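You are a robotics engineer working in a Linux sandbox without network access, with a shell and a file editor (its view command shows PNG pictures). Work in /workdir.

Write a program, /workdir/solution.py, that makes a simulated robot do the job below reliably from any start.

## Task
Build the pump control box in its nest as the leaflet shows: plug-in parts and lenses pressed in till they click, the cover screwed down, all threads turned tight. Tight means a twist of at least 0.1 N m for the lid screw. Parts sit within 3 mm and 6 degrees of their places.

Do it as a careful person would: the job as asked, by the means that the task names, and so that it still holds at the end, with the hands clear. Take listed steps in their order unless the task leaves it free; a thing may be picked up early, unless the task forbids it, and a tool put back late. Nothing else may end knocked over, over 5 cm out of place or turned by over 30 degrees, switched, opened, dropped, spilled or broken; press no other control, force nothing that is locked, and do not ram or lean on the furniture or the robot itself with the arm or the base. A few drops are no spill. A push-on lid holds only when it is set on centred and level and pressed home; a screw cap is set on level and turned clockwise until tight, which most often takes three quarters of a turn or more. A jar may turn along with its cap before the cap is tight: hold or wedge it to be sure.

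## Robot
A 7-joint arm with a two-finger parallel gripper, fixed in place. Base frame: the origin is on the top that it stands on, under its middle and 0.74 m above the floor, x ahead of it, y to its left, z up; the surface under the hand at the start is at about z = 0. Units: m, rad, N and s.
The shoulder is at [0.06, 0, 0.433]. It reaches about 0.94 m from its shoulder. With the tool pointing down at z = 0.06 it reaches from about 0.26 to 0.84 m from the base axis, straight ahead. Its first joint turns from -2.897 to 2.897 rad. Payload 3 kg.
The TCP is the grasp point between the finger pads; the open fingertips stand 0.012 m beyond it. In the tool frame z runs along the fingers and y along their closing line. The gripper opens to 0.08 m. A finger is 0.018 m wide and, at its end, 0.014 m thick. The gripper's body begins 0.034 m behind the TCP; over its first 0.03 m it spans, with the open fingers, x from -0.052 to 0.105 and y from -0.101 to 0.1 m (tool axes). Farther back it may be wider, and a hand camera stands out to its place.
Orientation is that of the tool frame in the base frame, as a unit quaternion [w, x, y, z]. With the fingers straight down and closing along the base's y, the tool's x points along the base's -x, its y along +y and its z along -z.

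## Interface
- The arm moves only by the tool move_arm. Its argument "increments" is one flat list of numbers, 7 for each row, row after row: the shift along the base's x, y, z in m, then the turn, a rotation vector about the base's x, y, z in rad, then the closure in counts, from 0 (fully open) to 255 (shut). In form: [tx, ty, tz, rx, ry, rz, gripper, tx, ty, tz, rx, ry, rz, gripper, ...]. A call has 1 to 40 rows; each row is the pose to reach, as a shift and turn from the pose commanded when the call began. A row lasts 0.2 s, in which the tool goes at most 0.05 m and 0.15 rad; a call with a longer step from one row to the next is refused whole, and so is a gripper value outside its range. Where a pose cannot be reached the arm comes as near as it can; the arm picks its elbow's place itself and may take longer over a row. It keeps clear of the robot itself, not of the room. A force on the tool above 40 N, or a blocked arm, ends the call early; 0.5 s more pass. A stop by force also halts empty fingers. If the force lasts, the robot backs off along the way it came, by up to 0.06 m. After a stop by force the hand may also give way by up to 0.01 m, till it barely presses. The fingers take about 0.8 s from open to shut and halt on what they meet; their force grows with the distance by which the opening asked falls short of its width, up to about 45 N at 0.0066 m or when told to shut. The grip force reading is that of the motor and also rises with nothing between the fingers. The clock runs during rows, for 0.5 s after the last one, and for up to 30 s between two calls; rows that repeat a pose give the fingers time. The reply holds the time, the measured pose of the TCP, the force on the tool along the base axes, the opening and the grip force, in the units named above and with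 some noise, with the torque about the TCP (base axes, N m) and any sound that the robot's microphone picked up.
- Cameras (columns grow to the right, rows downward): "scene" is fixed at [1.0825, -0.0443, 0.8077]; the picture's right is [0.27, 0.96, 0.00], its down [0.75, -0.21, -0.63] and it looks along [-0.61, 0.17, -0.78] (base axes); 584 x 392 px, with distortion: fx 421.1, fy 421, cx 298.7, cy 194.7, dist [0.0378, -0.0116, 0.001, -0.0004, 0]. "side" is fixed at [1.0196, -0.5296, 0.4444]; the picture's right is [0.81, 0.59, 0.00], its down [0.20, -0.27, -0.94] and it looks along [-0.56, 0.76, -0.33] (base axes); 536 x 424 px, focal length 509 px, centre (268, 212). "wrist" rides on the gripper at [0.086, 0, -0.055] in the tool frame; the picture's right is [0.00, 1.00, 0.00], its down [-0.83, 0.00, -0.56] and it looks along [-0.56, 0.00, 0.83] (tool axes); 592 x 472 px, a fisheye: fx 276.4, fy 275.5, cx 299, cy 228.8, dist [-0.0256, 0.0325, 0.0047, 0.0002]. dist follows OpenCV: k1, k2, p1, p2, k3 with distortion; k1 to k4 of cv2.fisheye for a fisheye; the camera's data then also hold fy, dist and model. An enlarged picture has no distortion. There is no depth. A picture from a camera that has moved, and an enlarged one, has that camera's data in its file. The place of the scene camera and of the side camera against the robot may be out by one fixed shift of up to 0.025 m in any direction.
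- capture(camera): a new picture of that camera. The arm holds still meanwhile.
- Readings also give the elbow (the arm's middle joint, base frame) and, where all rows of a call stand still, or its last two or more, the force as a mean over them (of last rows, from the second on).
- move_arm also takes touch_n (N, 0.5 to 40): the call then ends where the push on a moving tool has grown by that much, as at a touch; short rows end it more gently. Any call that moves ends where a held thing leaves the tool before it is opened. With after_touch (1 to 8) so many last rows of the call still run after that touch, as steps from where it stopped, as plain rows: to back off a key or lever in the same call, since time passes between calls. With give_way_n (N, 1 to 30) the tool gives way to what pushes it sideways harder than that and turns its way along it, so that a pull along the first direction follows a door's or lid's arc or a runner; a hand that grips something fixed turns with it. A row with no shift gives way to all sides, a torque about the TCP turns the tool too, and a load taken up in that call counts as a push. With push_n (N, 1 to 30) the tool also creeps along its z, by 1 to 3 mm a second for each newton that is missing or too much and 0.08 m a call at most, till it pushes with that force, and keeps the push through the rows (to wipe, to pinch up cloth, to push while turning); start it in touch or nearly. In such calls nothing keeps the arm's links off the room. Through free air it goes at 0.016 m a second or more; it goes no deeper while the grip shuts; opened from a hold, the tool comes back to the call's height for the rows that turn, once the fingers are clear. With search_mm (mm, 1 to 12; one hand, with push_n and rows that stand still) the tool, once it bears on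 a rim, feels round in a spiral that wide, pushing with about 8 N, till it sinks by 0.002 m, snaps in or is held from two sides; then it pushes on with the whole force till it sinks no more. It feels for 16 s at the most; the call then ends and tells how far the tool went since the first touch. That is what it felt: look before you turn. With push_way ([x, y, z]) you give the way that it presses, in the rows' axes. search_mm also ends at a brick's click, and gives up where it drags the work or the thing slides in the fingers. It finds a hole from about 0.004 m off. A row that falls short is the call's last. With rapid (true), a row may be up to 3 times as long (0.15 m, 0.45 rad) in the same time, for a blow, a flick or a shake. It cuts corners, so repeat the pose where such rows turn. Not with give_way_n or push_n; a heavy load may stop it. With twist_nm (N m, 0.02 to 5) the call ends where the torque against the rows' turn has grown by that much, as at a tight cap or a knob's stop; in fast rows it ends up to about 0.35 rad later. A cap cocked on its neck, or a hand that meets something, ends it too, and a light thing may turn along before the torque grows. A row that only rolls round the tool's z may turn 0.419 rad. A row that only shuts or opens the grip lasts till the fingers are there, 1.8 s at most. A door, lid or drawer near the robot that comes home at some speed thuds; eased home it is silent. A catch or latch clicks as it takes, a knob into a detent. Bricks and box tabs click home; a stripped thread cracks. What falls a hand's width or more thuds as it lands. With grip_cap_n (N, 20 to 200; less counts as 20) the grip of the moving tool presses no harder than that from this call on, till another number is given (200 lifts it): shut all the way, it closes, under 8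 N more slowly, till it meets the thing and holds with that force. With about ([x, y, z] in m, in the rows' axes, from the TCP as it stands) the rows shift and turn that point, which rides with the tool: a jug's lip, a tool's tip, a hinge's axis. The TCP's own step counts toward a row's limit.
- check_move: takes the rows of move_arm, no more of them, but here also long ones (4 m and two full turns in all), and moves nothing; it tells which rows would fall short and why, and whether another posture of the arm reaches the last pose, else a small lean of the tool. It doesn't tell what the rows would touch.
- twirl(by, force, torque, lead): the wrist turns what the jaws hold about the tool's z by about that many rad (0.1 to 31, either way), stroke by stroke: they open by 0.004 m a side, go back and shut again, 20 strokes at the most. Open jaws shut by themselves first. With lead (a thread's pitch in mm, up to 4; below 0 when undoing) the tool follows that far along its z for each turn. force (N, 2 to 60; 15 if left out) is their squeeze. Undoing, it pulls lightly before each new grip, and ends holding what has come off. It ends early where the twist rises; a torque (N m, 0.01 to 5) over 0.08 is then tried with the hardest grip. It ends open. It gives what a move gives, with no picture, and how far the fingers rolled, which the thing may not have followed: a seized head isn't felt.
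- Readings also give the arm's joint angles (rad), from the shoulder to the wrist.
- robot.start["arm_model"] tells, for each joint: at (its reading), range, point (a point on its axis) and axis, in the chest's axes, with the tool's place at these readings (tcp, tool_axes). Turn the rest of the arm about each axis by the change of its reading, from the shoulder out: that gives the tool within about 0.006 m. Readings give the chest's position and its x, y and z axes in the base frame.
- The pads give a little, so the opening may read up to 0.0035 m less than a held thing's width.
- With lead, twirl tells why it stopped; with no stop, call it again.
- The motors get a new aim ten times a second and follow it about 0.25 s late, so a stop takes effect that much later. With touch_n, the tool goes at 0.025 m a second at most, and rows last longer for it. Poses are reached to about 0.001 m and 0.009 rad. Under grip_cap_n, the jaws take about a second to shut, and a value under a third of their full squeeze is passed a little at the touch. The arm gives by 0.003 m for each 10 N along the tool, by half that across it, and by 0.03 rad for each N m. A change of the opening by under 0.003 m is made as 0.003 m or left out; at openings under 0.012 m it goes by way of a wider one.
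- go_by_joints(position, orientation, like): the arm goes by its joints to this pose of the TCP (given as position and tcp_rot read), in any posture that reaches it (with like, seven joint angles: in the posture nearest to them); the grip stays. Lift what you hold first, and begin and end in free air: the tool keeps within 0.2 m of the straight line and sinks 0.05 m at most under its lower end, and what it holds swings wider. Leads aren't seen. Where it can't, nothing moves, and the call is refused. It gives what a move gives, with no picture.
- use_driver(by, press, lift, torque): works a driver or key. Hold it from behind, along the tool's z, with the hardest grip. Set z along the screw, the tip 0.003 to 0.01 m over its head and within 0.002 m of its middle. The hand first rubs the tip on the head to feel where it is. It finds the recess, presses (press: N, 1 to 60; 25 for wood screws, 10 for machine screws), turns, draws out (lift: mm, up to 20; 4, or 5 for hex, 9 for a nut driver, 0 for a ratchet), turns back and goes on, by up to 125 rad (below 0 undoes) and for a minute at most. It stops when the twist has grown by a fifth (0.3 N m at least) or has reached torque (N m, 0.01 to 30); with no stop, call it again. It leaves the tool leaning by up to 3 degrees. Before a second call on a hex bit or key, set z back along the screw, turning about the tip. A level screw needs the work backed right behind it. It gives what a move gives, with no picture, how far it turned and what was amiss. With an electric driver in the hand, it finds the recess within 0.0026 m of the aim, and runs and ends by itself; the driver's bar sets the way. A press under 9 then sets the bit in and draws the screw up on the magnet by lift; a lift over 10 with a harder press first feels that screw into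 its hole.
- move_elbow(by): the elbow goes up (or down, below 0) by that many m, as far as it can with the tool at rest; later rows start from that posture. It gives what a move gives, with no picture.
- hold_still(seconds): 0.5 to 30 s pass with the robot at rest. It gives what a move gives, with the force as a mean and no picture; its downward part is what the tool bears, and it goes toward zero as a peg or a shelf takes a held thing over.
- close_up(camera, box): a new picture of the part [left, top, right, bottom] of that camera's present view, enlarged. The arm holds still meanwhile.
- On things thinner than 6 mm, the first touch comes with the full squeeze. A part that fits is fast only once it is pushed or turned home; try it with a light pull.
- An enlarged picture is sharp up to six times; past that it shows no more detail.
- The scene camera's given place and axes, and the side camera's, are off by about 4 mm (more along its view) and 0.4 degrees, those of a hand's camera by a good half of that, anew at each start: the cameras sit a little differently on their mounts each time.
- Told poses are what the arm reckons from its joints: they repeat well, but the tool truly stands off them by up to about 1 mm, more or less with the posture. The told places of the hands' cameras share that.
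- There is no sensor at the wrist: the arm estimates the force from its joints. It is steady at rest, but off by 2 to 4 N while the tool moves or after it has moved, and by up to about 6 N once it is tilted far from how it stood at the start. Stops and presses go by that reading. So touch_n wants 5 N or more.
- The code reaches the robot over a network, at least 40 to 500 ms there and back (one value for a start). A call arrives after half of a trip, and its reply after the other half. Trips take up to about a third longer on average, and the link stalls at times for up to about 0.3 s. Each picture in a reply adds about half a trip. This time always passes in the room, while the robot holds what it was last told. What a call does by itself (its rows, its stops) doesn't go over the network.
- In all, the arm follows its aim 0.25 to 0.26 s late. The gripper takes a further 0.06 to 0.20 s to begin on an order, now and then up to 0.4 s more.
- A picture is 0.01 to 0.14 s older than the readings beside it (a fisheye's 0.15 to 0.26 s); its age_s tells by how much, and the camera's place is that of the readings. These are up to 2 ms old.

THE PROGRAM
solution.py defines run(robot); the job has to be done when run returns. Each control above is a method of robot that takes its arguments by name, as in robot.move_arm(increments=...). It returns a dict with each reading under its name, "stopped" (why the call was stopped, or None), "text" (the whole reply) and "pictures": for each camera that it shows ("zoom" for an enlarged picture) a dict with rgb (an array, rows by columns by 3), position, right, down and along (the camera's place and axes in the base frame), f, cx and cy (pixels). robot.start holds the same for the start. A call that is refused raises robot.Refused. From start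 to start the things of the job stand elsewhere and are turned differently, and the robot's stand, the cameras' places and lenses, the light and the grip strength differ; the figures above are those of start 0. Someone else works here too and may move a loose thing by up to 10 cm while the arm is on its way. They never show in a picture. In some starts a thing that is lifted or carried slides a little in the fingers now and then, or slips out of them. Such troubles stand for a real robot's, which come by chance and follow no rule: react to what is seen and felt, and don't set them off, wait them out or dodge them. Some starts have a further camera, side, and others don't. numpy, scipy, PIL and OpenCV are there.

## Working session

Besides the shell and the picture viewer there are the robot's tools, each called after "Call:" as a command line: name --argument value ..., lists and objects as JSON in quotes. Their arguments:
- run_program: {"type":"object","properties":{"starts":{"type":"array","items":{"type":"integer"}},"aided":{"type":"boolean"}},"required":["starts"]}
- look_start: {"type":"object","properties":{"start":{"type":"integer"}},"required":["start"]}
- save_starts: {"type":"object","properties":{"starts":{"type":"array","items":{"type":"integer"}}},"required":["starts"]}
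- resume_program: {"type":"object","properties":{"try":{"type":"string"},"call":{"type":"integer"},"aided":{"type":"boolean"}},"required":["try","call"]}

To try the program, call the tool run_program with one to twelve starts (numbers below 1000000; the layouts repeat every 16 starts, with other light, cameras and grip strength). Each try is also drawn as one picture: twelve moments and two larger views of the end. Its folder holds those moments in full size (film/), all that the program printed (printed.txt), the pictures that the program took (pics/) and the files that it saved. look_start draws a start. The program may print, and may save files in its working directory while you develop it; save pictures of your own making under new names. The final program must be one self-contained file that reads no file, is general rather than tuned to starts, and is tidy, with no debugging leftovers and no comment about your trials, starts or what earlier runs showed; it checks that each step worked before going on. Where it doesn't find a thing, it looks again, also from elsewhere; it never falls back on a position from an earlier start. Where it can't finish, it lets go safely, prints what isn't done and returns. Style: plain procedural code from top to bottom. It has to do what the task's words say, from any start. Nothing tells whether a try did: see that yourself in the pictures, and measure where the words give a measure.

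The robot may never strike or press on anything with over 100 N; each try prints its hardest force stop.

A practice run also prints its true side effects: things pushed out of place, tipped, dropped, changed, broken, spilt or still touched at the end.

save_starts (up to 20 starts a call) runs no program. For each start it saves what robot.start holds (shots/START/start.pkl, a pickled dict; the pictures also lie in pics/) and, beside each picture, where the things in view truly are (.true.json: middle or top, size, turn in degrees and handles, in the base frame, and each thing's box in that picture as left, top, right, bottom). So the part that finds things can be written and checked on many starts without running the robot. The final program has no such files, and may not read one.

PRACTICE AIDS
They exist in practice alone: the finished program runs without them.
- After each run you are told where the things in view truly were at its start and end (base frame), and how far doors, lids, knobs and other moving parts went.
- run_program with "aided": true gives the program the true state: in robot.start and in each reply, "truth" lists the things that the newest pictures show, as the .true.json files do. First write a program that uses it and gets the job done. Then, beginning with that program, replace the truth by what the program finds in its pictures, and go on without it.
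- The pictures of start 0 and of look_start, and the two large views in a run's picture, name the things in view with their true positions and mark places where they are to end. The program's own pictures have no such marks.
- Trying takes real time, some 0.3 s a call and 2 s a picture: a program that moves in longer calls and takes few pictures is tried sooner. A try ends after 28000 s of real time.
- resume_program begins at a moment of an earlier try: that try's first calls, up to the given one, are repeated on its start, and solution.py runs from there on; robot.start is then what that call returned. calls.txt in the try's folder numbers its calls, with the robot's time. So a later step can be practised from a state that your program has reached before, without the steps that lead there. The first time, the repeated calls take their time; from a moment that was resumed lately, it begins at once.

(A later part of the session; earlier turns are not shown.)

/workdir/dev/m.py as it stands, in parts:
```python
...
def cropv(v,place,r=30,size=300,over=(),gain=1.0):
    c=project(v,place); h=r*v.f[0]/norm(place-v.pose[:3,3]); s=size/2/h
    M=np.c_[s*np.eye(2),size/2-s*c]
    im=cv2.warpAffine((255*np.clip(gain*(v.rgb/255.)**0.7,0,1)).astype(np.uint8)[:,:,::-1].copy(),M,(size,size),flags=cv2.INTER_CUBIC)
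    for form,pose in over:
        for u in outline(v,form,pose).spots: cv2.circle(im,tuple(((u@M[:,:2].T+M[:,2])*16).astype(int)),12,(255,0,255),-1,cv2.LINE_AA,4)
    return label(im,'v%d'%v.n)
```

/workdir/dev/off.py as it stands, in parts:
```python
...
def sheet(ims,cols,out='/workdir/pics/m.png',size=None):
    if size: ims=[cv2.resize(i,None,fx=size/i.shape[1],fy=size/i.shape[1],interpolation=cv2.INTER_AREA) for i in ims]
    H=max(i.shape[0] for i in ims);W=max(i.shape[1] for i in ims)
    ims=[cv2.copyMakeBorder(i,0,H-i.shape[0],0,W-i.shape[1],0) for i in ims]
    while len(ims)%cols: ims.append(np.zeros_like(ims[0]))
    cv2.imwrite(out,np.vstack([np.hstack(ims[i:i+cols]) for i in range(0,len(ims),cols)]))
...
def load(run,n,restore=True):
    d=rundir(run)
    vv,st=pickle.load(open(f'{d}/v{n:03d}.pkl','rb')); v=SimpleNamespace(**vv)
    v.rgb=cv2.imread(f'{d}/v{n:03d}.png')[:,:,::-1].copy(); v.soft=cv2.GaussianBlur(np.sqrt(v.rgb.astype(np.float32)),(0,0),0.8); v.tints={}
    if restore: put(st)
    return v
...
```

```bash
cd /workdir; cat dev/hooks.py; cat dev/mk.sh; cat dev/drops.py; cat dev/m.py; cat dev/mo.py; cat dev/off.py; cat dev/ed.py; cat dev/lg.sh dev/sum.sh; nproc
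```

```text
# ================================================================ development hooks
import pickle, time, sys, traceback, os
np.set_printoptions(precision=1, suppress=True, linewidth=200)
DEV = SimpleNamespace(n=0, t=0, calls=0, fits=[], t0=time.time())
def P(*a):
    with open('log.txt', 'a') as f: f.write(' '.join(map(str, ('%4.0f c%d' % (DEV.t, DEV.calls), *a))) + '\n')
def xyy(T): return np.array([*T[:3, 3], np.degrees(heading(T[:3, 0]))])
def six(T): return np.r_[T[:3, 3], np.degrees(rotvec(T[:3, :3]))]
_note = note
def note(r):
    DEV.t = r.get('t', DEV.t); DEV.calls += 1
    _note(r)
    if r.get('truth') and r.get('pictures'): DEV.truth = r['truth']
    with open('trace.txt', 'a') as f:
        who = [x.name for x in traceback.extract_stack()[-6:-1] if x.name not in ('g', 'send', '<module>')][-2:]
        lean = wrist_roll(cell.tool) if hasattr(cell, 'shoulder') else (0, np.zeros(3))
        f.write('c%d %.1f %s %s roll %.2f lean %s gap %.1f F %s q %s %s\n' % (DEV.calls, DEV.t, '/'.join(who), cell.tool[:3, 3], lean[0], np.degrees(lean[1][:2]), cell.gap, cell.force,
                np.round(r.get('joint angles', []), 2).tolist(), ' '.join(l for l in str(r.get('text')).split('\n') if 'short' in l or 'reach' in l)[:300]))
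    if 'fingers rolled' in r: P('   twirl', r['fingers rolled'], r.get('strokes'), cell.tool[:3, 3], cell.force)
    if r.get('stopped') or r.get('heard'): P('   >>', str(r.get('stopped'))[:150], r.get('heard') or '', cell.tool[:3, 3], 'gap %.1f' % cell.gap, cell.force)
    return r
def state():
    ix = lambda t: None if t is None else t.number
    return dict(things=[{k: v for k, v in vars(t).items() if k != 'form'} for t in getattr(cell, 'things', [])], held=ix(cell.held),
                **{k: getattr(cell, k, None) for k in ('shoulder', 'eye', 'grey', 'grip', 'width', 'opening', 'aim', 'mount', 'tool', 'gap')})
_view_of = view_of
def view_of(p):
    v = _view_of(p); DEV.n += 1; v.n = DEV.calls - 1
    cv2.imwrite('v%03d.png' % v.n, v.rgb[:, :, ::-1])
    pickle.dump(({k: x for k, x in vars(v).items() if k not in ('soft', 'tints', 'rgb')}, state()), open('v%03d.pkl' % v.n, 'wb'))
    return v
def wrapf(name, show):
    f = globals()[name]
    def g(*a, **k):
        t = time.process_time(); r = f(*a, **k); s = show(r, *a, **k)
        if s is not None: P(name, s, '(%.1fs)' % (time.process_time() - t) if time.process_time() - t > 1.5 else '')
        return r
    globals()[name] = g
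_fit = fit
def fit(views, form, pose, *a, **k):
    r = _fit(views, form, pose, *a, **k)
    who = sys._getframe(1); who = who.f_back if who.f_code.co_name == '<genexpr>' else who
    DEV.fits.append(r.support); DEV.best = max(DEV.fits[-3:])
    if who.f_code.co_name not in ('match', 'recheck', 'measure', 'see_in_seat', 'match_in_space', 'make_out', '<listcomp>'):
        P('   fit', who.f_code.co_name, [n for n in SHAPES if SHAPES[n] is form][0], 'v%d' % views[0].n, '%.2f/%.2f' % (r.support, r.shown), six(inv(pose) @ r.pose))
    return r
_scan = scan
def scan(v):
    t = time.process_time(); old = {x.number: (x.sure, x.pose) for x in cell.things}; _scan(v); o = []
    for x in cell.things:
        s, p = old[x.number]
        if s and not x.sure: o.append('LOST ' + x.kind)
        elif x.sure and (not s or norm((p - x.pose)[:3, 3]) > 3): o.append(('MOVED ' if s else '') + x.kind + str(xyy(x.pose).round().astype(int)) + ('' if posture(x.pose) == 0 or x.kind == 'leaflet' else ' P%d' % posture(x.pose)))
    if o or time.process_time() - t > 3: P('scan v%d' % v.n, '; '.join(o), '(%.1fs)' % (time.process_time() - t))
wrapf('calibrate', lambda r, v: f'{len(v)} base {xyy(cell.base.pose)} eye {cell.eye[:3, 3]} {np.degrees(rotvec(cell.eye[:3, :3])).round(2).tolist()} mounts {np.array([(inv(w.tool) @ w.told)[:3, 3] for w in v[:3]]).ravel()}')
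wrapf('choose_grip', lambda r, t, h, s: 'none' if r[0] is None else f'{t.kind} at {xyy(t.pose)} yaw {np.degrees(heading(-r[0].tool[:3, 0])):.0f} pitch {np.degrees(np.arcsin(r[0].tool[2, 0])):.0f} side {np.degrees(np.arcsin(r[0].tool[2, 1])):.0f} w {r[0].width:.0f} d {r[0].depth:.0f} open {r[0].opening:.0f} askew {r[0].rough} final {bool(r[1].host)} short {r[1].short} P{posture(t.pose)}>{posture(r[1].place)}')
wrapf('press', lambda r, f, **k: f'{f} {cell.tool[:3, 3]} F {cell.force}' if f > 4 else None)
_bear = bear
def bear(f, *a):
    n = DEV.calls; _bear(f, *a)
    if f > 6: P('bear', f, DEV.calls - n, cell.tool[:3, 3], 'F', cell.force)
wrapf('feel_in', lambda r, t, w: f'proud {standing_proud(w):.1f}')
wrapf('take', lambda r, *a: f'gap {cell.gap:.1f}')
wrapf('press_with_fingertips', lambda r, *a: '%.1f' % r)
wrapf('see_in_seat', lambda r, t, s: f'v{DEV.calls - 1} {DEV.best:.2f} {six(inv(s) @ t.pose)}')
def truth_of(t):
    names = {'grommet': 'cable grommet', 'board': 'control board', 'cover': 'control box cover', 'fuse': 'fuse carrier', 'relay': 'motor relay', 'module': 'program module', 'capacitor': 'plug-in capacitor', 'green lens': 'green lamp lens', 'red lens': 'red lamp lens', 'screw': 'lid screw'}
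    return [np.round(1000 * np.array(x.get('centre', x.get('top'))), 1).tolist() for x in DEV.truth if x['name'] == names.get(t.kind, t.kind)]
DEV.truth = []
_make_out = make_out
def make_out(vs, t, p):
    pickle.dump((state(), [v.n for v in vs], t.number, p, truth_of(t)), open('m%03d.pkl' % (DEV.calls - 1), 'wb'))
    t0 = time.process_time(); _make_out(vs, t, p)
    s = _fit(vs, t.form, t.pose, (0.01,) * 6, (0.6,), screens(vs[0], t)) if t.sure else None
    P('make_out', t.kind, [v.n for v in vs], 'at', p.round(), *((middle_of(t), 'P%d tilt %.0f' % (posture(t.pose), np.degrees(norm(toppling(t, t.pose)))), '%.2f/%.2f' % (s.support, s.shown)) if t.sure else ('NONE',)), 'true', truth_of(t), '(%.0fs)' % (time.process_time() - t0))
wrapf('drag_free', lambda r, t: f'{xyy(t.pose)}')
_check_grip = check_grip
def check_grip(v, t):
    g = cell.grip; DEV.fits = []; _check_grip(v, t); P('check_grip v%d kept %.2f slid %.2f' % (v.n, DEV.fits[0], max(DEV.fits[1:])), (cell.grip - g)[:3, 3], np.degrees(rotvec(cell.grip[:3, :3] @ g[:3, :3].T)))
_build_in = build_in
def build_in(kind, host, seat):
    pickle.dump(state(), open('s%03d.pkl' % (DEV.calls - 1), 'wb')); P('====', kind, 'real %.0f' % (time.time() - DEV.t0)); _build_in(kind, host, seat)
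_run = run
def run(robot):
    try: _run(robot)
    except Exception: traceback.print_exc(file=sys.stdout)
    P('END real %.0f' % (time.time() - DEV.t0))
    sys.stdout.write('real %.0f ' % (time.time() - DEV.t0) + ' | '.join(DEV.said)[-500:] + '\n')
DEV.said = []
def print(*a):
    DEV.said.append('c%d ' % DEV.calls + ' '.join(map(str, a))[:70]); P('PRINT', *a)
cd /workdir; cat src/*.py > /tmp/sol.py
if [ "$1" != final ]; then cat dev/hooks.py >> /tmp/sol.py; [ -n "$1" ] && cat "$1" >> /tmp/sol.py; fi
cp /tmp/sol.py solution.py; python3 -m py_compile solution.py && wc -l solution.py

# ---- practice: let things fall on purpose, to exercise the recovery
import zlib
DROP = SimpleNamespace(done=set(), rng=None, job=None, p=0.75, pB=0.3)
_set_in = set_in
def set_in(thing, way):
    rng = DROP.rng
    if thing.number not in DROP.done:
        DROP.done.add(thing.number)
        if rng.random() < (DROP.p if is_small(thing) and DROP.job == 'A' else 1):
            goal = end_pose(way, cell.grip, HOVER); mode = rng.choice(['lift', 'travel', 'seat'], p=[0.25, 0.45, 0.3])
            if mode != 'lift':
                t = 1.0 if mode == 'seat' else rng.uniform(0.3, 0.97)
                path = glide(cell.aim, goal, 5); T = path[min(int(t * len(path)), len(path) - 1)]
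                T = shifted(T, [*rng.normal(0, 2, 2), 0])
                while min(hand_room(T, cell.gap + 10), load_room(thing, T @ cell.grip)) < 15 and T[2, 3] < 250: T = shifted(T, 10 * Z)
                try: travel(T)
                except Setback: pass
            way_on = unit((goal - cell.aim)[:3, 3] * [1, 1, 0]) * 22 if mode == 'travel' else Z * (10 if mode == 'lift' else 0)
            P('DROP', thing.kind, mode, apply(cell.tool @ cell.grip, thing.form.middle).round())
            cell.opening = min(cell.width + 12, 80)
            send([shifted(cell.aim, k * way_on) for k in (1, 2)])
            steady(); set_fingers(0)
            if mode != 'seat': raise Setback('dropped')
    return _set_in(thing, way)
_build_in2 = build_in
def build_in(kind, host, seats):
    if not seats: return
    try: _build_in2(kind, host, seats)
    except Impasse as e:
        P('PRINT GAVE UP', kind, e); DEV.said.append('GAVE UP ' + kind)
        if kind in ('board', 'cover'): raise
        with contextlib.suppress(Setback): recover()
        for t in things(kind):
            if t.number in DROP.done and not t.done: t.done = True
        seats.pop(0)
_survey2 = survey
def survey():
    _survey2()
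    DROP.rng = np.random.default_rng(zlib.crc32(cell.lens.rgb.tobytes()))
    c = things('cover')[0].pose[:3, 3]
    DROP.job = 'B' if DROP.rng.random() < DROP.pB or (c[0] < 50 and c[1] < 290) else 'A'
    P('JOB', DROP.job)
    for kind, host, seats in DROP.steps:
        if (kind in ('cover', 'screw', 'green lens', 'red lens')) != (DROP.job == 'B'): seats.clear()
_steps2 = leaflet_steps
def leaflet_steps():
    DROP.steps = _steps2(); return DROP.steps
def screw_down(thing, seat): pass
_find2 = find
def find(thing):
    global examine
    ex, n = examine, [0]
    def limited(t, p):
        n[0] += 1
        if n[0] > 5: raise Impasse('not found')
        ex(t, p)
    examine = limited
    try: _find2(thing)
    finally: examine = ex
exec(open('/workdir/dev/z.py').read())
def mload(run,n):
    st,ns,k,p,tr=pickle.load(open(f'{rundir(run)}/m{n-1:03d}.pkl','rb'))
    vs=[load(run,i,False) for i in ns]; put(st)
    for v in vs: v.pose=v.told@cell.eye
    return vs,cell.things[k],p,np.array(tr)
def cropv(v,place,r=30,size=300,over=(),gain=1.0):
    c=project(v,place); h=r*v.f[0]/norm(place-v.pose[:3,3]); s=size/2/h
    M=np.c_[s*np.eye(2),size/2-s*c]
    im=cv2.warpAffine((255*np.clip(gain*(v.rgb/255.)**0.7,0,1)).astype(np.uint8)[:,:,::-1].copy(),M,(size,size),flags=cv2.INTER_CUBIC)
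    for form,pose in over:
        for u in outline(v,form,pose).spots: cv2.circle(im,tuple(((u@M[:,:2].T+M[:,2])*16).astype(int)),12,(255,0,255),-1,cv2.LINE_AA,4)
    return label(im,'v%d'%v.n)
import re,glob,sys,ast,numpy as np
n=0;bad=0
for d in sorted(glob.glob(f'/workdir/runs/{int(sys.argv[1]):03d}_start*')):
    last=''
    for l in open(d+'/log.txt'):
        if ' make_out ' not in l: continue
        c=l.split()[1]; kind=re.search(r'make_out (.*?) \[',l)[1]; tr=np.array(ast.literal_eval(re.search(r'true (\[.*\])',l)[1])).reshape(-1,3); cpu=l.split()[-1]
        at=np.array(re.search(r'at \[(.*?)\]',l)[1].split(),float); n+=1
        if 'NONE' in l:
            near=[t.tolist() for t in tr if np.abs(t-at)[:2].max()<105]
            s=f'{d[-2:]} {c} {kind} NONE at {at[:2]} near {near} {cpu}'
            if near: print(s); bad+=1
            continue
        m=re.search(r'\] \[(.*?)\] (P\d) tilt (\d+) (\S+)',l); p=np.array(m[1].split(),float)
        e=tr[np.linalg.norm(tr-p,axis=1).argmin()]-p if len(tr) else np.full(3,99.)
        if np.linalg.norm(e)>2.5 or (int(m[3])>0 and int(m[3])<15): print(d[-2:],c,kind,p.round(),m[2],'tilt',m[3],m[4],'err',e.round(1),cpu); bad+=1
print(n,bad)
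import sys,glob,pickle,time,os
G=globals()
for f in sorted(glob.glob('/workdir/src/[a-z]_*.py')): exec(compile(open(f).read(),f,'exec'),G)
np.set_printoptions(precision=2,suppress=True,linewidth=170)
cell.mount=frame((86, 0, -55), np.array([[0, 1, 0], [-0.8269, 0, -0.5624], [-0.5624, 0, 0.8269]]).T); cell.eye=np.eye(4); cell.shoulder=np.array([60.,0,433])
def V(s,n):
    v=pickle.load(open(f'/workdir/data/{s}/{n}.pkl' if not n.startswith('/') else n,'rb')); v.pose=v.told@cell.eye; v.soft=cv2.GaussianBlur(np.sqrt(v.rgb.astype(np.float32)),(0,0),0.8); v.tints={}; v.name=n; return v
def TRUTH(s): return pickle.load(open(f'/workdir/data/{s}/truth.pkl','rb'))
NAMES={'cable grommet':'grommet','control board':'board','control box cover':'cover','fuse carrier':'fuse','motor relay':'relay','program module':'module','plug-in capacitor':'capacitor','green lamp lens':'green lens','red lamp lens':'red lens','lid screw':'screw'}
def tpose(t):
    c=np.array(t['centre'])*1000; k=NAMES.get(t['name'],t['name']); return k,at(c[0],c[1],4 if k in('screw','green lens','red lens') else 0,np.radians(t['yaw']))
def draw(v,form,pose,im=None,s=1,col=(255,0,255),others=()):
    if im is None: im=cv2.resize(v.rgb,None,fx=s,fy=s,interpolation=cv2.INTER_CUBIC)[:,:,::-1].copy()
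    e=outline(v,form,pose,others)
    for u,o in zip((e.spots+.5)*s-.5,e.outer):
        cv2.circle(im,tuple((u*16).astype(int)),16,col if o else (0,255,255),-1,cv2.LINE_AA,4)
    return im
def sheet(ims,cols,out='/workdir/pics/m.png',size=None):
    if size: ims=[cv2.resize(i,None,fx=size/i.shape[1],fy=size/i.shape[1],interpolation=cv2.INTER_AREA) for i in ims]
    H=max(i.shape[0] for i in ims);W=max(i.shape[1] for i in ims)
    ims=[cv2.copyMakeBorder(i,0,H-i.shape[0],0,W-i.shape[1],0) for i in ims]
    while len(ims)%cols: ims.append(np.zeros_like(ims[0]))
    cv2.imwrite(out,np.vstack([np.hstack(ims[i:i+cols]) for i in range(0,len(ims),cols)]))
def label(im,t):
    cv2.putText(im,t,(4,22),0,0.8,(0,0,0),4); cv2.putText(im,t,(4,22),0,0.8,(0,255,255),2); return im
def xyy(T): return np.array([*T[:3,3],np.degrees(heading(T[:3,0]))])

def balance(s):
    flat=V(s,'sw2').rgb.reshape(-1,3).astype(float); plain=flat[(flat.min(1)>0.65*flat.max(1))&(flat.max(1)>50)&(flat.max(1)<245)]
    cell.grey=np.median(plain/plain[:,1:2],0)
def ortho(v,F,x0,x1,y0,y1,res,step=10):
    a,b=np.meshgrid(np.arange(x0,x1,res),np.arange(y1,y0,-res)); uv=project(v,apply(F,np.stack([a,b,0*a],-1))).astype(np.float32)
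    im=cv2.remap(v.rgb,uv,None,cv2.INTER_CUBIC)[:,:,::-1].copy()
    for x in range(-2000,2000,step):
        if x0<x<x1:
            cv2.putText(im,str(x),(int((x-x0)/res)-12,12),0,0.35,(0,255,255),1) if x%(2*step)==0 else 0
            for y in range(-2000,2000,step):
                if y0<y<y1:
                    cv2.circle(im,(int(round((x-x0)/res)),int(round((y1-y)/res))),1,(255,0,255),-1)
                    if x-step<=x0 and y%(2*step)==0: cv2.putText(im,str(y),(0,int((y1-y)/res)+4),0,0.35,(0,255,255),1)
    return im
def tune(build,p,steps,cases,rounds=3,slack=(3,3,0,0,0,3),reaches=(1.5,.8,.8)):
    # cases: list of (start,[views],pose,eye)
    p=dict(p)
    def val(p,upd=False):
        f=build(**p); o=[]
        for c in cases:
            cell.eye,cell.grey=c['eye'],c['grey']; r=fit(c['views'],f,c['pose'],slack,reaches,c.get('others',())); o.append(r.support)
            if upd: c['pose']=r.pose
        return np.mean(o)
    val(p,True); best=val(p,True); print('start',round(best,4))
    for k in range(rounds):
        for n,h in steps.items():
            h=h/2**k
            for it in range(5):
                a,b=val({**p,n:p[n]-h}),val({**p,n:p[n]+h})
                if max(a,b)<=best: break
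                p[n]+=h if b>a else -h; val(p,True); best=val(p)
        print(round(best,4),{n:round(v,2) for n,v in p.items()})
    return p
def case(s,names,pose):
    EY=pickle.load(open('/workdir/dev/eyes.pkl','rb')); cell.eye=EY[s][0]; balance(s)
    return dict(views=[V(s,n) for n in names],pose=pose,eye=cell.eye,grey=cell.grey,s=s)
def fresh():
    cell.things=[new_thing(*it) for it in enumerate(KINDS)]; cell.base=things('base')[0]; cell.held=None
def drawall(v):
    im=None
    for t in cell.things:
        if t.sure and t is not cell.held: im=draw(v,t.form,t.pose,im,others=screens(v,t))
    return im if im is not None else v.rgb[:,:,::-1].copy()

def rundir(run):
    run=str(run)
    if run.startswith('/'): return run
    a,_,b=run.partition('_')
    return sorted(glob.glob(f'/workdir/runs/{int(a):03d}_start'+(b or '*')))[0]
def load(run,n,restore=True):
    d=rundir(run)
    vv,st=pickle.load(open(f'{d}/v{n:03d}.pkl','rb')); v=SimpleNamespace(**vv)
    v.rgb=cv2.imread(f'{d}/v{n:03d}.png')[:,:,::-1].copy(); v.soft=cv2.GaussianBlur(np.sqrt(v.rgb.astype(np.float32)),(0,0),0.8); v.tints={}
    if restore: put(st)
    return v
def put(st):
    for k,x in st.items():
        if k not in('things','held') and x is not None: setattr(cell,k,x)
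    cell.things=[SimpleNamespace(**{**vars(new_thing(t['number'],t['kind'])),**t}) for t in st['things']]
    cell.held=None if st['held'] is None else cell.things[st['held']]
    if cell.things: cell.base=things('base')[0]
def known(v,s=1):
    im=cv2.resize(v.rgb,None,fx=s,fy=s,interpolation=cv2.INTER_CUBIC)[:,:,::-1].copy()
    for t in cell.things:
        if t.pose is not None: draw(v,t.form,v.tool@cell.grip if t is cell.held else t.pose,im,s,(255,0,255) if t.sure else (0,0,255))
    return label(im,'v%d'%v.n)
def sub(f,a,b):
    f='/workdir/'+(f if '/' in f else 'src/'+f); s=open(f).read(); assert s.count(a)==1,(f,a,s.count(a)); open(f,'w').write(s.replace(a,b))
def cut(f,a,b,new):
    f='/workdir/'+(f if '/' in f else 'src/'+f); s=open(f).read(); i=s.index(a); j=s.index(b,i+1) if b else len(s); open(f,'w').write(s[:i]+new+s[j:])
# lg.sh run_dir_glob from_call to_call [width]
awk -v a=$2 -v b=$3 '{c=substr($2,2)+0; if (c>=a && c<=b) print}' /workdir/runs/$1/log.txt | sed 's/(the readings are.*stop)//; s/; the commanded pose[^[]* \(snap\|thud\|click\)/ \1/; s/; the commanded pose[^[]*/ /; s/askew False //; s/final True short 0//; s/the force on the tool changed by as much as was asked/TOUCH/; s/the force on the tool passed its limit/LIMIT/; s/stopped in row/row/; s/^ *[0-9]* //; s/press_with_fingertips/tips/; s/choose_grip/grip/; s/  */ /g' | cut -c1-${4:-170}
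# sum.sh rundir : one line per step
sh /workdir/dev/lg.sh $1 0 5000 ${2:-90} | grep "====\|row\|PRINT\|thud\|MOVED\|LOST\|END\|crack\|final False" | awk '/====/{printf "%s%s%s ", (p?"\n":""), substr($3,1,4), $1; p=0; next} {printf "\n   %s", $0; p=1}'; echo
2
```

```bash
cd /workdir; sh dev/lg.sh 039_start52 1960 2160 200; grep -n "^c20[34][0-9] \|^c211[0-9] \|^c212[0-9]" runs/039_start52/trace.txt | cut -c1-190 | head -70
```

```text
c1960 grip motor plug at [ 449.7 234.6 25.3 -179.8] yaw -180 pitch -10 side -0 w 12 d 10 open 20 P0>0 
c1964 grip motor plug at [455.1 233.9 25.3 177.8] yaw 178 pitch 0 side -0 w 12 d 14 open 20 P0>0 
c1966 >> row 20: TOUCH [455.9 234.6 54.2] gap 20.0 [-1.8 2.8 0.9]
c1966 PRINT motor plug: row 20: TOUCH 
c1967 grip motor plug at [455.1 233.9 25.3 177.8] yaw -2 pitch 0 side 0 w 12 d 14 open 20 P0>0 
c1972 grip motor plug at [ 451.4 234.8 25.3 -179. ] yaw 1 pitch 34 side 0 w 12 d 5 open 20 P0>0 (1.9s)
c1975 grip motor plug at [449.4 240. 25.3 179.5] yaw 90 pitch -0 side 0 w 33 d 14 open 41 P0>0 
c1978 grip motor plug at [ 449. 233.3 25.3 -179.5] yaw 0 pitch -0 side 0 w 12 d 14 open 20 P0>0 
c1981 grip motor plug at [450.2 240.8 25.3 178.8] yaw 89 pitch -0 side 0 w 33 d 14 open 40 P0>0 (2.2s)
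c1984 grip motor plug at [ 449.6 233.3 25.3 -179.6] yaw 0 pitch -0 side 0 w 12 d 14 open 20 P0>0 
c1987 grip motor plug at [450.6 234.4 25.3 1.7] yaw 2 pitch -0 side -0 w 12 d 14 open 20 P0>0 
c1989 >> row 20: TOUCH [451. 234.7 54.1] gap 20.0 [0. 1.3 1.2]
c1989 PRINT motor plug: row 20: TOUCH 
c1990 grip motor plug at [450.6 234.4 25.3 1.7] yaw 2 pitch 10 side -0 w 12 d 10 open 20 P0>0 
c1993 grip motor plug at [ 450.9 233.9 25.3 -175.4] yaw 5 pitch 10 side 0 w 12 d 10 open 20 P0>0 
c1995 >> row 20: TOUCH [453.5 233.6 55.5] gap 20.0 [-1.9 1.1 1.3]
c1995 PRINT motor plug: row 20: TOUCH 
c1996 grip motor plug at [ 450.9 233.9 25.3 -175.4] yaw -175 pitch -0 side -0 w 12 d 14 open 20 P0>0 
c2001 grip motor plug at [450.8 234.4 25.3 179.9] yaw 180 pitch 10 side -0 w 12 d 10 open 20 P0>0 
c2003 >> row 20: TOUCH [450.4 234.8 55.6] gap 20.0 [-1.2 3. 0.2]
c2003 PRINT motor plug: row 20: TOUCH 
c2004 grip motor plug at [450.8 234.4 25.3 179.9] yaw 180 pitch -20 side -0 w 12 d 10 open 20 P0>0 
c2008 grip motor plug at [450.8 234.4 25.3 179.9] yaw 180 pitch -20 side -0 w 12 d 10 open 20 P0>0 
c2010 >> row 20: TOUCH [455.1 234. 56.4] gap 20.0 [-0.7 1. 0.8]
c2010 PRINT motor plug: row 20: TOUCH 
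c2011 grip motor plug at [450.8 234.4 25.3 179.9] yaw -0 pitch -20 side 0 w 12 d 10 open 20 P0>0 
c2015 grip motor plug at [448.3 246. 25.3 -92.7] yaw 87 pitch -10 side 0 w 12 d 10 open 24 P0>0 
c2018 grip motor plug at [448.8 236.4 25.3 -1.6] yaw 88 pitch 0 side -0 w 33 d 14 open 41 P0>0 
c2022 take gap 31.9 (3.5s)
c2025 check_grip v2024 kept 0.33 slid 0.53 [0. 0. 0.] [0. 0. 0.]
c2025 fit line_up board v2024 0.77/0.62 [0.4 0.9 0. 0. 0. 0. ]
c2029 press 6 [450.5 235.2 48.6] F [-1.8 2.4 6. ] 
c2033 bear 32 4 [450.7 235.8 46.9] F [-5.5 -2.7 30.6]
c2035 feel_in proud 2.1 
c2039 see_in_seat v2038 0.68 [-0.6 -0. -0. 0. -0. -0. ] 
c2045 >> row 4: LIMIT at 96 N [450.7 235.6 56.9] gap 0.0 [-1.5 1.4 -0.1]
c2045 press 6 [450.7 235.6 56.9] F [-1.5 1.4 -0.1] 
c2049 bear 32 4 [451.2 235.8 56.8] F [-7.7 -4.2 31.7]
c2053 tips -2.7 
c2060 press 6 [450.2 235.6 57. ] F [-2.9 -0.1 4.4] 
c2064 bear 32 4 [450.3 235.3 56.6] F [-9.4 -6.2 32.9]
c2067 tips -2.9 
c2072 >> row 8: LIMIT at 40 N [449.4 235.3 57.2] gap 0.0 [-1.5 1.9 -0.9]
c2072 press 6 [449.4 235.3 57.2] F [-1.5 1.9 -0.9] 
c2074 tips -2.3 
c2076 see_in_seat v2075 0.64 [-0.2 0.1 0.4 -0. 0. -0. ] 
c2076 PRINT motor plug: it is not home
c2078 grip motor plug at [449.9 235.7 22.9 -0. ] yaw -0 pitch -20 side -0 w 12 d 10 open 19 P0>0 (2.2s)
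c2084 grip motor plug at [ 440.5 235.1 22.9 -177.8] yaw 2 pitch -0 side 0 w 12 d 14 open 20 P0>0 
c2087 grip motor plug at [445.1 241.2 22.9 -2.5] yaw 87 pitch 0 side 0 w 33 d 14 open 41 P0>0 (1.5s)
c2090 grip motor plug at [448.3 241.8 22.9 -0.5] yaw 89 pitch -0 side 0 w 33 d 14 open 41 P0>0 
c2094 take gap 32.1 (7.8s)
c2097 check_grip v2096 kept 0.40 slid 0.53 [0. 0. 0.] [0. 0. 0.]
c2097 fit line_up board v2096 0.77/0.63 [ 0.2 0. 0. 0. 0. -0. ]
c2101 press 6 [450.2 236.7 50.1] F [-2. 2.3 5.2] 
c2106 bear 32 5 [450.9 239.3 46.3] F [-8.5 4.1 31.4]
c2109 feel_in proud 0.7 
c2113 see_in_seat v2112 0.64 [ 0.4 0. 2.3 -0. 0. -0. ] 
c2118 press 6 [451. 236.1 57.1] F [-4.9 1.8 5.6] 
c2120 >> row 2: LIMIT at 120 N [450.5 236.3 57.1] gap 0.0 [-2.1 2.6 0.9]
c2120 bear 32 2 [450.5 236.3 57.1] F [-2.1 2.6 0.9]
c2122 tips -2.4 
c2132 press 6 [450.8 235.7 57.1] F [-4.2 0.4 4.7] 
c2136 bear 32 4 [451.1 235.3 56.7] F [-7.4 -2.4 30.2]
c2137 >> row 2: LIMIT at 206 N [453.9 236.6 58.6] gap 0.0 [-1.1 1.9 0.1]
c2138 tips -2.8 
c2143 press 6 [450.4 235.4 57. ] F [-3. 0. 6.2] 
c2145 tips -2.5 
c2147 see_in_seat v2146 0.61 [-0.2 0. -0. 0. -0. 0. ] 
c2147 PRINT motor plug: it is not home
c2149 grip motor plug at [450. 235.6 22.5 0. ] yaw 0 pitch -20 side 0 w 12 d 10 open 19 P0>0 (2.1s)
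c2156 grip motor plug at [440.9 233.1 22.5 -3.7] yaw -4 pitch -0 side 0 w 12 d 10 open 20 P0>0 
c2159 grip motor plug at [441.8 234.4 22.5 -0.1] yaw -0 pitch 0 side 0 w 12 d 14 open 20 P0>0 
2030:c2030 6145.1 bear/bear [450.4 235.6  47.6] roll 1.03 lean [ 0.3 -0. ] gap 31.9 F [-3.4  1.2 14.3] q [0.52, 0.66, 0.01, 2.41, -0.04, 0.06, -1.0] 
2031:c2031 6147.1 bear/bear [450.5 235.6  47.5] roll 1.03 lean [ 0.4 -0.1] gap 31.9 F [-3.6 -0.3 23.7] q [0.52, 0.66, 0.02, 2.41, -0.05, 0.06, -1.0] 
2032:c2032 6148.6 bear/bear [450.5 235.7  47.1] roll 1.03 lean [ 0.5 -0.2] gap 31.9 F [-4.9 -1.8 27.8] q [0.51, 0.66, 0.02, 2.41, -0.05, 0.06, -1.0] 
2033:c2033 6149.9 bear/bear [450.7 235.8  46.9] roll 1.03 lean [ 0.6 -0. ] gap 31.9 F [-5.5 -2.7 30.6] q [0.51, 0.66, 0.02, 2.41, -0.05, 0.06, -1.0] 
2034:c2034 6151.8 bear/bear [450.7 235.8  46.9] roll 1.03 lean [ 0.3 -0. ] gap 31.9 F [-1.7  2.4  8.4] q [0.52, 0.66, 0.01, 2.41, -0.05, 0.06, -0.99] 
2035:c2035 6152.9 bear/bear [450.5 235.5  47. ] roll 1.03 lean [0.1 0.1] gap 31.9 F [-0.9  3.7  3.2] q [0.52, 0.66, 0.01, 2.41, -0.05, 0.07, -0.99] 
2036:c2036 6154.1 let_go/set_fingers [449.9 234.7  46. ] roll 1.03 lean [0.  0.2] gap 35.9 F [-3.3  2.8 -0.3] q [0.52, 0.66, 0.01, 2.41, -0.05, 0.07, -0.99] 
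2037:c2037 6156.4 let_go/move [449.6 235.  100.7] roll 1.03 lean [0.1 0.1] gap 35.9 F [-0.5  1.1 -0.2] q [0.51, 0.49, 0.02, 2.48, -0.05, 0.17, -0.99] 
2038:c2038 6157.6 enlarge/steady [449.6 235.  100.5] roll 1.03 lean [0.1 0.1] gap 35.9 F [-0.5  1.4 -0.1] q [0.51, 0.49, 0.02, 2.48, -0.05, 0.17, -0.99] 
2039:c2039 6157.6 view_for/enlarge [449.6 235.  100.5] roll 1.03 lean [0.1 0.1] gap 35.9 F [-0.5  1.4 -0.1] q [] 
2040:c2040 6159.6 travel/move [449.6 234.9  98.4] roll 1.03 lean [0.1 0.1] gap 0.0 F [-1.   1.5 -0.9] q [0.51, 0.5, 0.02, 2.48, -0.05, 0.16, -0.99] 
2041:c2041 6161.3 settle/move [450.  235.   73.5] roll 1.03 lean [0.1 0.1] gap 0.0 F [-1.3  2.6 -0.1] q [0.51, 0.58, 0.02, 2.45, -0.06, 0.12, -0.98] 
2042:c2042 6162.4 settle/move [450.6 236.   75. ] roll 1.03 lean [0.1 0.1] gap 0.0 F [-1.9  0.9 -0.1] q [0.51, 0.57, 0.02, 2.45, -0.06, 0.12, -0.98] 
2043:c2043 6163.6 settle/move [450.4 235.6  73.4] roll 1.03 lean [0.1 0.1] gap 0.0 F [-2.6  1.6 -0.5] q [0.51, 0.58, 0.02, 2.45, -0.06, 0.12, -0.98] 
2044:c2044 6166.1 press_with_fingertips/press [450.7 236.   56.9] roll 1.03 lean [ 0.2 -0. ] gap 0.0 F [-2.   1.9  5.2] q [0.52, 0.63, 0.01, 2.42, -0.07, 0.09, -0.98] 
2045:c2045 6167.6 press_with_fingertips/press [450.7 235.6  56.9] roll 1.03 lean [ 0.2 -0. ] gap 0.0 F [-1.5  1.4 -0.1] q [0.52, 0.63, 0.01, 2.43, -0.07, 0.08, -0.98] 
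2046:c2046 6169.6 bear/bear [451.2 236.1  57. ] roll 1.03 lean [ 0.2 -0. ] gap 0.0 F [-5.3 -0.3 11.3] q [0.51, 0.63, 0.02, 2.42, -0.07, 0.08, -0.98] 
2047:c2047 6171.5 bear/bear [451.2 236.   56.9] roll 1.03 lean [ 0.4 -0.1] gap 0.0 F [-5.  -2.  20.9] q [0.51, 0.63, 0.02, 2.42, -0.07, 0.08, -0.98] 
2048:c2048 6173.2 bear/bear [451.2 235.9  56.8] roll 1.03 lean [ 0.4 -0.1] gap 0.0 F [-7.2 -3.4 28.7] q [0.51, 0.63, 0.02, 2.42, -0.07, 0.08, -0.98] 
2049:c2049 6174.5 bear/bear [451.2 235.8  56.8] roll 1.03 lean [ 0.4 -0.1] gap 0.0 F [-7.7 -4.2 31.7] q [0.51, 0.63, 0.02, 2.42, -0.07, 0.08, -0.98] 
2110:c2110 6279.9 let_go/set_fingers [450.3 237.   46.2] roll 1.03 lean [ 0.2 -0.1] gap 36.2 F [-1.1  2.1 -0.5] q [0.46, 0.67, 0.03, 2.4, -0.26, 0.07, -0.83] 
2111:c2111 6282.2 let_go/move [449.7 235.7  99.7] roll 1.02 lean [ 0. -0.] gap 36.2 F [-1.7  0.8  1.3] q [0.41, 0.5, 0.09, 2.48, -0.24, 0.17, -0.84] 
2112:c2112 6283.4 enlarge/steady [449.7 235.7  99.7] roll 1.02 lean [ 0. -0.] gap 36.2 F [-1.7  1.   1.2] q [0.41, 0.5, 0.09, 2.48, -0.24, 0.17, -0.84] 
2113:c2113 6283.4 view_for/enlarge [449.7 235.7  99.7] roll 1.02 lean [ 0. -0.] gap 36.2 F [-1.7  1.   1.2] q [] 
2114:c2114 6285.4 travel/move [450.5 235.8  99.7] roll 1.02 lean [ 0. -0.] gap 0.0 F [-3.   1.1  0.4] q [0.41, 0.5, 0.09, 2.47, -0.24, 0.18, -0.84] 
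2115:c2115 6287.1 settle/move [450.5 235.6  74. ] roll 1.03 lean [ 0. -0.] gap 0.0 F [-2.5  1.3 -0.4] q [0.43, 0.58, 0.06, 2.44, -0.26, 0.12, -0.83] 
2116:c2116 6289.6 press_with_fingertips/press [450.5 235.5  59.2] roll 1.03 lean [ 0. -0.] gap 0.0 F [-3.6  1.1  0.3] q [0.45, 0.63, 0.04, 2.42, -0.26, 0.1, -0.82] 
2117:c2117 6292.2 press_with_fingertips/press [450.9 236.1  57.1] roll 1.03 lean [ 0. -0.] gap 0.0 F [-3.9  1.2  5.3] q [0.45, 0.64, 0.04, 2.42, -0.26, 0.09, -0.82] 
2118:c2118 6294.7 press_with_fingertips/press [451.  236.1  57.1] roll 1.02 lean [ 0.2 -0. ] gap 0.0 F [-4.9  1.8  5.6] q [0.45, 0.64, 0.04, 2.42, -0.27, 0.09, -0.82] 
2119:c2119 6296.7 bear/bear [451.  236.4  57. ] roll 1.03 lean [ 0.2 -0. ] gap 0.0 F [-4.6  0.1 15.9] q [0.45, 0.64, 0.04, 2.42, -0.27, 0.09, -0.82] 
2120:c2120 6297.8 bear/bear [450.5 236.3  57.1] roll 1.03 lean [ 0.3 -0. ] gap 0.0 F [-2.1  2.6  0.9] q [0.44, 0.64, 0.05, 2.42, -0.27, 0.09, -0.82] 
2121:c2121 6298.9 bear/bear [451.2 236.   57.2] roll 1.03 lean [ 0.2 -0.1] gap 0.0 F [-3.3  3.   2.2] q [0.44, 0.64, 0.05, 2.42, -0.27, 0.09, -0.82] 
2122:c2122 6300.4 press_with_fingertips/move [449.6 235.7  98.4] roll 1.03 lean [ 0.2 -0.1] gap 0.0 F [-2.   1.7 -2. ] q [0.4, 0.5, 0.09, 2.48, -0.26, 0.17, -0.84] 
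2123:c2123 6302.0 travel/move [449.7 235.8  98.4] roll 1.03 lean [ 0.2 -0.1] gap 0.0 F [-1.8  1.6 -2.2] q [0.4, 0.5, 0.09, 2.48, -0.26, 0.17, -0.84] 
2124:c2124 6303.7 settle/move [449.7 235.5  72.7] roll 1.03 lean [ 0.2 -0.1] gap 0.0 F [-2.1  2.6 -1.7] q [0.43, 0.58, 0.06, 2.44, -0.27, 0.12, -0.82] 
2125:c2125 6304.8 settle/move [450.6 236.   75.1] roll 1.03 lean [-0.1  0.2] gap 0.0 F [-1.9  1.5 -0.6] q [0.43, 0.58, 0.06, 2.44, -0.27, 0.13, -0.82] 
2126:c2126 6305.9 settle/move [450.4 236.1  72.9] roll 1.03 lean [-0.1  0.2] gap 0.0 F [-2.1  2.3 -0.1] q [0.43, 0.58, 0.06, 2.44, -0.27, 0.13, -0.82] 
2127:c2127 6307.1 settle/move [450.  235.3  75. ] roll 1.03 lean [-0.1  0.2] gap 0.0 F [-2.1  3.2 -0.8] q [0.43, 0.58, 0.06, 2.44, -0.27, 0.13, -0.82] 
2128:c2128 6308.2 settle/move [449.8 235.2  73.9] roll 1.03 lean [-0.1  0.2] gap 0.0 F [-3.   2.6 -0.9] q [0.43, 0.58, 0.06, 2.44, -0.27, 0.13, -0.82] 
2129:c2129 6309.3 settle/move [450.5 236.2  74.9] roll 1.03 lean [-0.1  0.2] gap 0.0 F [-2.   2.4  0.1] q [0.43, 0.58, 0.06, 2.44, -0.27, 0.13, -0.82] 
```

```bash
cd /workdir; cat dev/z.py; ls runs/039_start52/v20* runs/039_start52/v21* | grep png
```

```text
exec(open('/workdir/dev/off.py').read())
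def crop(run,n,place,r=30,size=520,gain=1.0,over=None):
    v=load(run,n); c=project(v,place); h=r*v.f[0]/norm(place-v.pose[:3,3]); s=size/2/h
    M=np.c_[s*np.eye(2),size/2-s*c]
    im=cv2.warpAffine((255*np.clip(gain*(v.rgb/255.)**0.6,0,1)).astype(np.uint8)[:,:,::-1].copy(),M,(size,size),flags=cv2.INTER_CUBIC)
    for form,pose in (over or []):
        e=outline(v,form,pose)
        for u in e.spots: cv2.circle(im,tuple(((u@M[:,:2].T+M[:,2])*16).astype(int)),16,(255,0,255),-1,cv2.LINE_AA,4)
    return label(im,'v%d'%n)
runs/039_start52/v2000.png
runs/039_start52/v2007.png
runs/039_start52/v2014.png
runs/039_start52/v2017.png
runs/039_start52/v2024.png
runs/039_start52/v2038.png
runs/039_start52/v2075.png
runs/039_start52/v2080.png
runs/039_start52/v2083.png
runs/039_start52/v2086.png
runs/039_start52/v2089.png
runs/039_start52/v209.png
runs/039_start52/v2096.png
runs/039_start52/v2112.png
runs/039_start52/v212.png
runs/039_start52/v2146.png
runs/039_start52/v215.png
runs/039_start52/v2151.png
runs/039_start52/v2155.png
runs/039_start52/v2158.png
runs/039_start52/v2166.png
runs/039_start52/v2169.png
runs/039_start52/v2178.png
runs/039_start52/v218.png
runs/039_start52/v2186.png
runs/039_start52/v2193.png
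runs/039_start52/v2197.png
```

```bash
cd /workdir; cat > /tmp/a.py <<'E'
exec(open('/workdir/dev/m.py').read())
ims=[]
for n in (2007,2024,2038,2075,2096,2112,2146,2166):
    v=load('39_52',n); ims.append(cropv(v,np.array([450,236,35.]),45,380))
sheet(ims,4)
E
python3 /tmp/a.py; sh dev/lg.sh 039_start52 1700 1960 130 | grep -v "grip motor\|TOUCH" | head -40
```

```text
c1701 scan v1700 MOVED module[504 111 4 104] P1; mains plug[599 280 0 159] (0.6s)
c1704 scan v1703 LOST mains plug (1.0s)
c1704 make_out sensor plug [1692, 1696, 1700, 1703] at [525. 230. 0.] [589.1 248.9 6. ] P1 tilt 0 0.58/0.99 true [[589.0, 248.0, 6
c1704 grip none (25.7s)
c1710 press 8 [590.8 250.9 26.6] F [-1.2 0. 8.5] 
c1712 drag_free [608.3 223.1 6. 47.4] (2.5s)
c1715 scan v1714 (11.3s)
c1720 scan v1719 mains plug[602 279 0 159]; sensor plug[566 271 0 90] (9.4s)
c1723 scan v1722 LOST mains plug (7.3s)
c1726 make_out sensor plug [1714, 1719, 1722, 1725] at [599. 232. 0.] NONE true [[588.0, 247.0, 6.0]] (52s)
c1729 scan v1728 sensor plug[584 248 0 45] (11.8s)
c1732 scan v1731 MOVED sensor plug[ 596 239 6 -136] P1 (9.4s)
c1739 scan v1738 mains plug[601 279 0 158] (0.3s)
c1739 make_out sensor plug [1728, 1731, 1735, 1738] at [629. 266. 0.] [587.5 247.9 6.9] P1 tilt 4 0.58/1.00 true [[588.0, 247.0, 6
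c1739 grip none (26.8s)
c1742 >> row 5: LIMIT at 40 N [586.9 251.5 26.8] gap 0.0 [-1.8 1.9 1.3]
c1742 press 8 [586.9 251.5 26.8] F [-1.8 1.9 1.3] 
c1744 drag_free [613.5 228.9 6.7 43.8] (2.4s)
c1747 scan v1746 LOST mains plug (4.4s)
c1750 scan v1749 sensor plug[ 613 230 6 -136] P1 (6.1s)
c1759 make_out sensor plug [1746, 1749, 1753, 1758] at [605. 238. 0.] [604.2 238.5 6.8] P1 tilt 2 0.59/1.00 true [[604.0, 238.0, 6
c1759 grip sensor plug at [612.9 229.5 6.6 44. ] yaw -46 pitch 0 side -1 w 19 d 12 open 31 askew True final False short 0 P1>1 (6.
c1762 grip sensor plug at [612.9 229.5 6.6 44. ] yaw -46 pitch 0 side -1 w 19 d 12 open 31 askew True final False short 0 P1>1 (5.
c1768 scan v1767 mains plug[601 278 0 158]; sensor plug[ 613 230 6 -136] P1 (10.0s)
c1771 scan v1770 LOST mains plug (0.5s)
c1778 scan v1777 MOVED module[514 129 4 14] P1 (0.6s)
c1778 make_out sensor plug [1767, 1770, 1773, 1777] at [604. 239. 0.] [604.2 238.6 6. ] P1 tilt 0 0.62/1.00 true [[604.0, 238.0, 6
c1778 grip sensor plug at [612.9 229.6 6. 44.1] yaw 134 pitch -0 side 0 w 19 d 12 open 31 final False short 0 P1>1 (5.7s)
c1781 grip sensor plug at [612.9 229.6 6. 44.1] yaw 134 pitch -0 side 0 w 19 d 12 open 31 final False short 0 P1>1 (5.3s)
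c1787 scan v1786 sensor plug[ 613 230 6 -136] P1 (8.0s)
c1795 scan v1794 MOVED module[503 111 4 104] P1; mains plug[602 279 0 159] (0.6s)
c1798 scan v1797 LOST mains plug (0.5s)
c1798 make_out sensor plug [1786, 1789, 1794, 1797] at [604. 239. 0.] [604.1 238.5 6.9] P1 tilt 2 0.70/1.00 true [[604.0, 238.0, 6
c1798 grip sensor plug at [612.8 229.5 6.6 44.2] yaw 44 pitch 10 side 1 w 25 d 12 open 37 askew True final False short 0 P1>1 (6.0
c1801 grip sensor plug at [612.8 229.5 6.6 44.2] yaw 44 pitch 10 side 1 w 25 d 12 open 37 askew True final False short 0 P1>1 (6.0
c1807 scan v1806 sensor plug[ 613 230 6 -135] P1 (11.5s)
c1819 scan v1818 mains plug[602 279 0 158] (0.3s)
c1819 make_out sensor plug [1806, 1809, 1813, 1818] at [604. 238. 0.] [604.3 238.5 6. ] P1 tilt 0 0.65/1.00 true [[604.0, 238.0, 6
c1819 grip sensor plug at [613. 229.5 6. 44.1] yaw -46 pitch 10 side 0 w 19 d 12 open 31 final False short 0 P1>1 (5.5s)
c1822 grip sensor plug at [613. 229.5 6. 44.1] yaw -46 pitch 20 side 0 w 19 d 12 open 31 final False short 0 P1>1 (5.2s)
```

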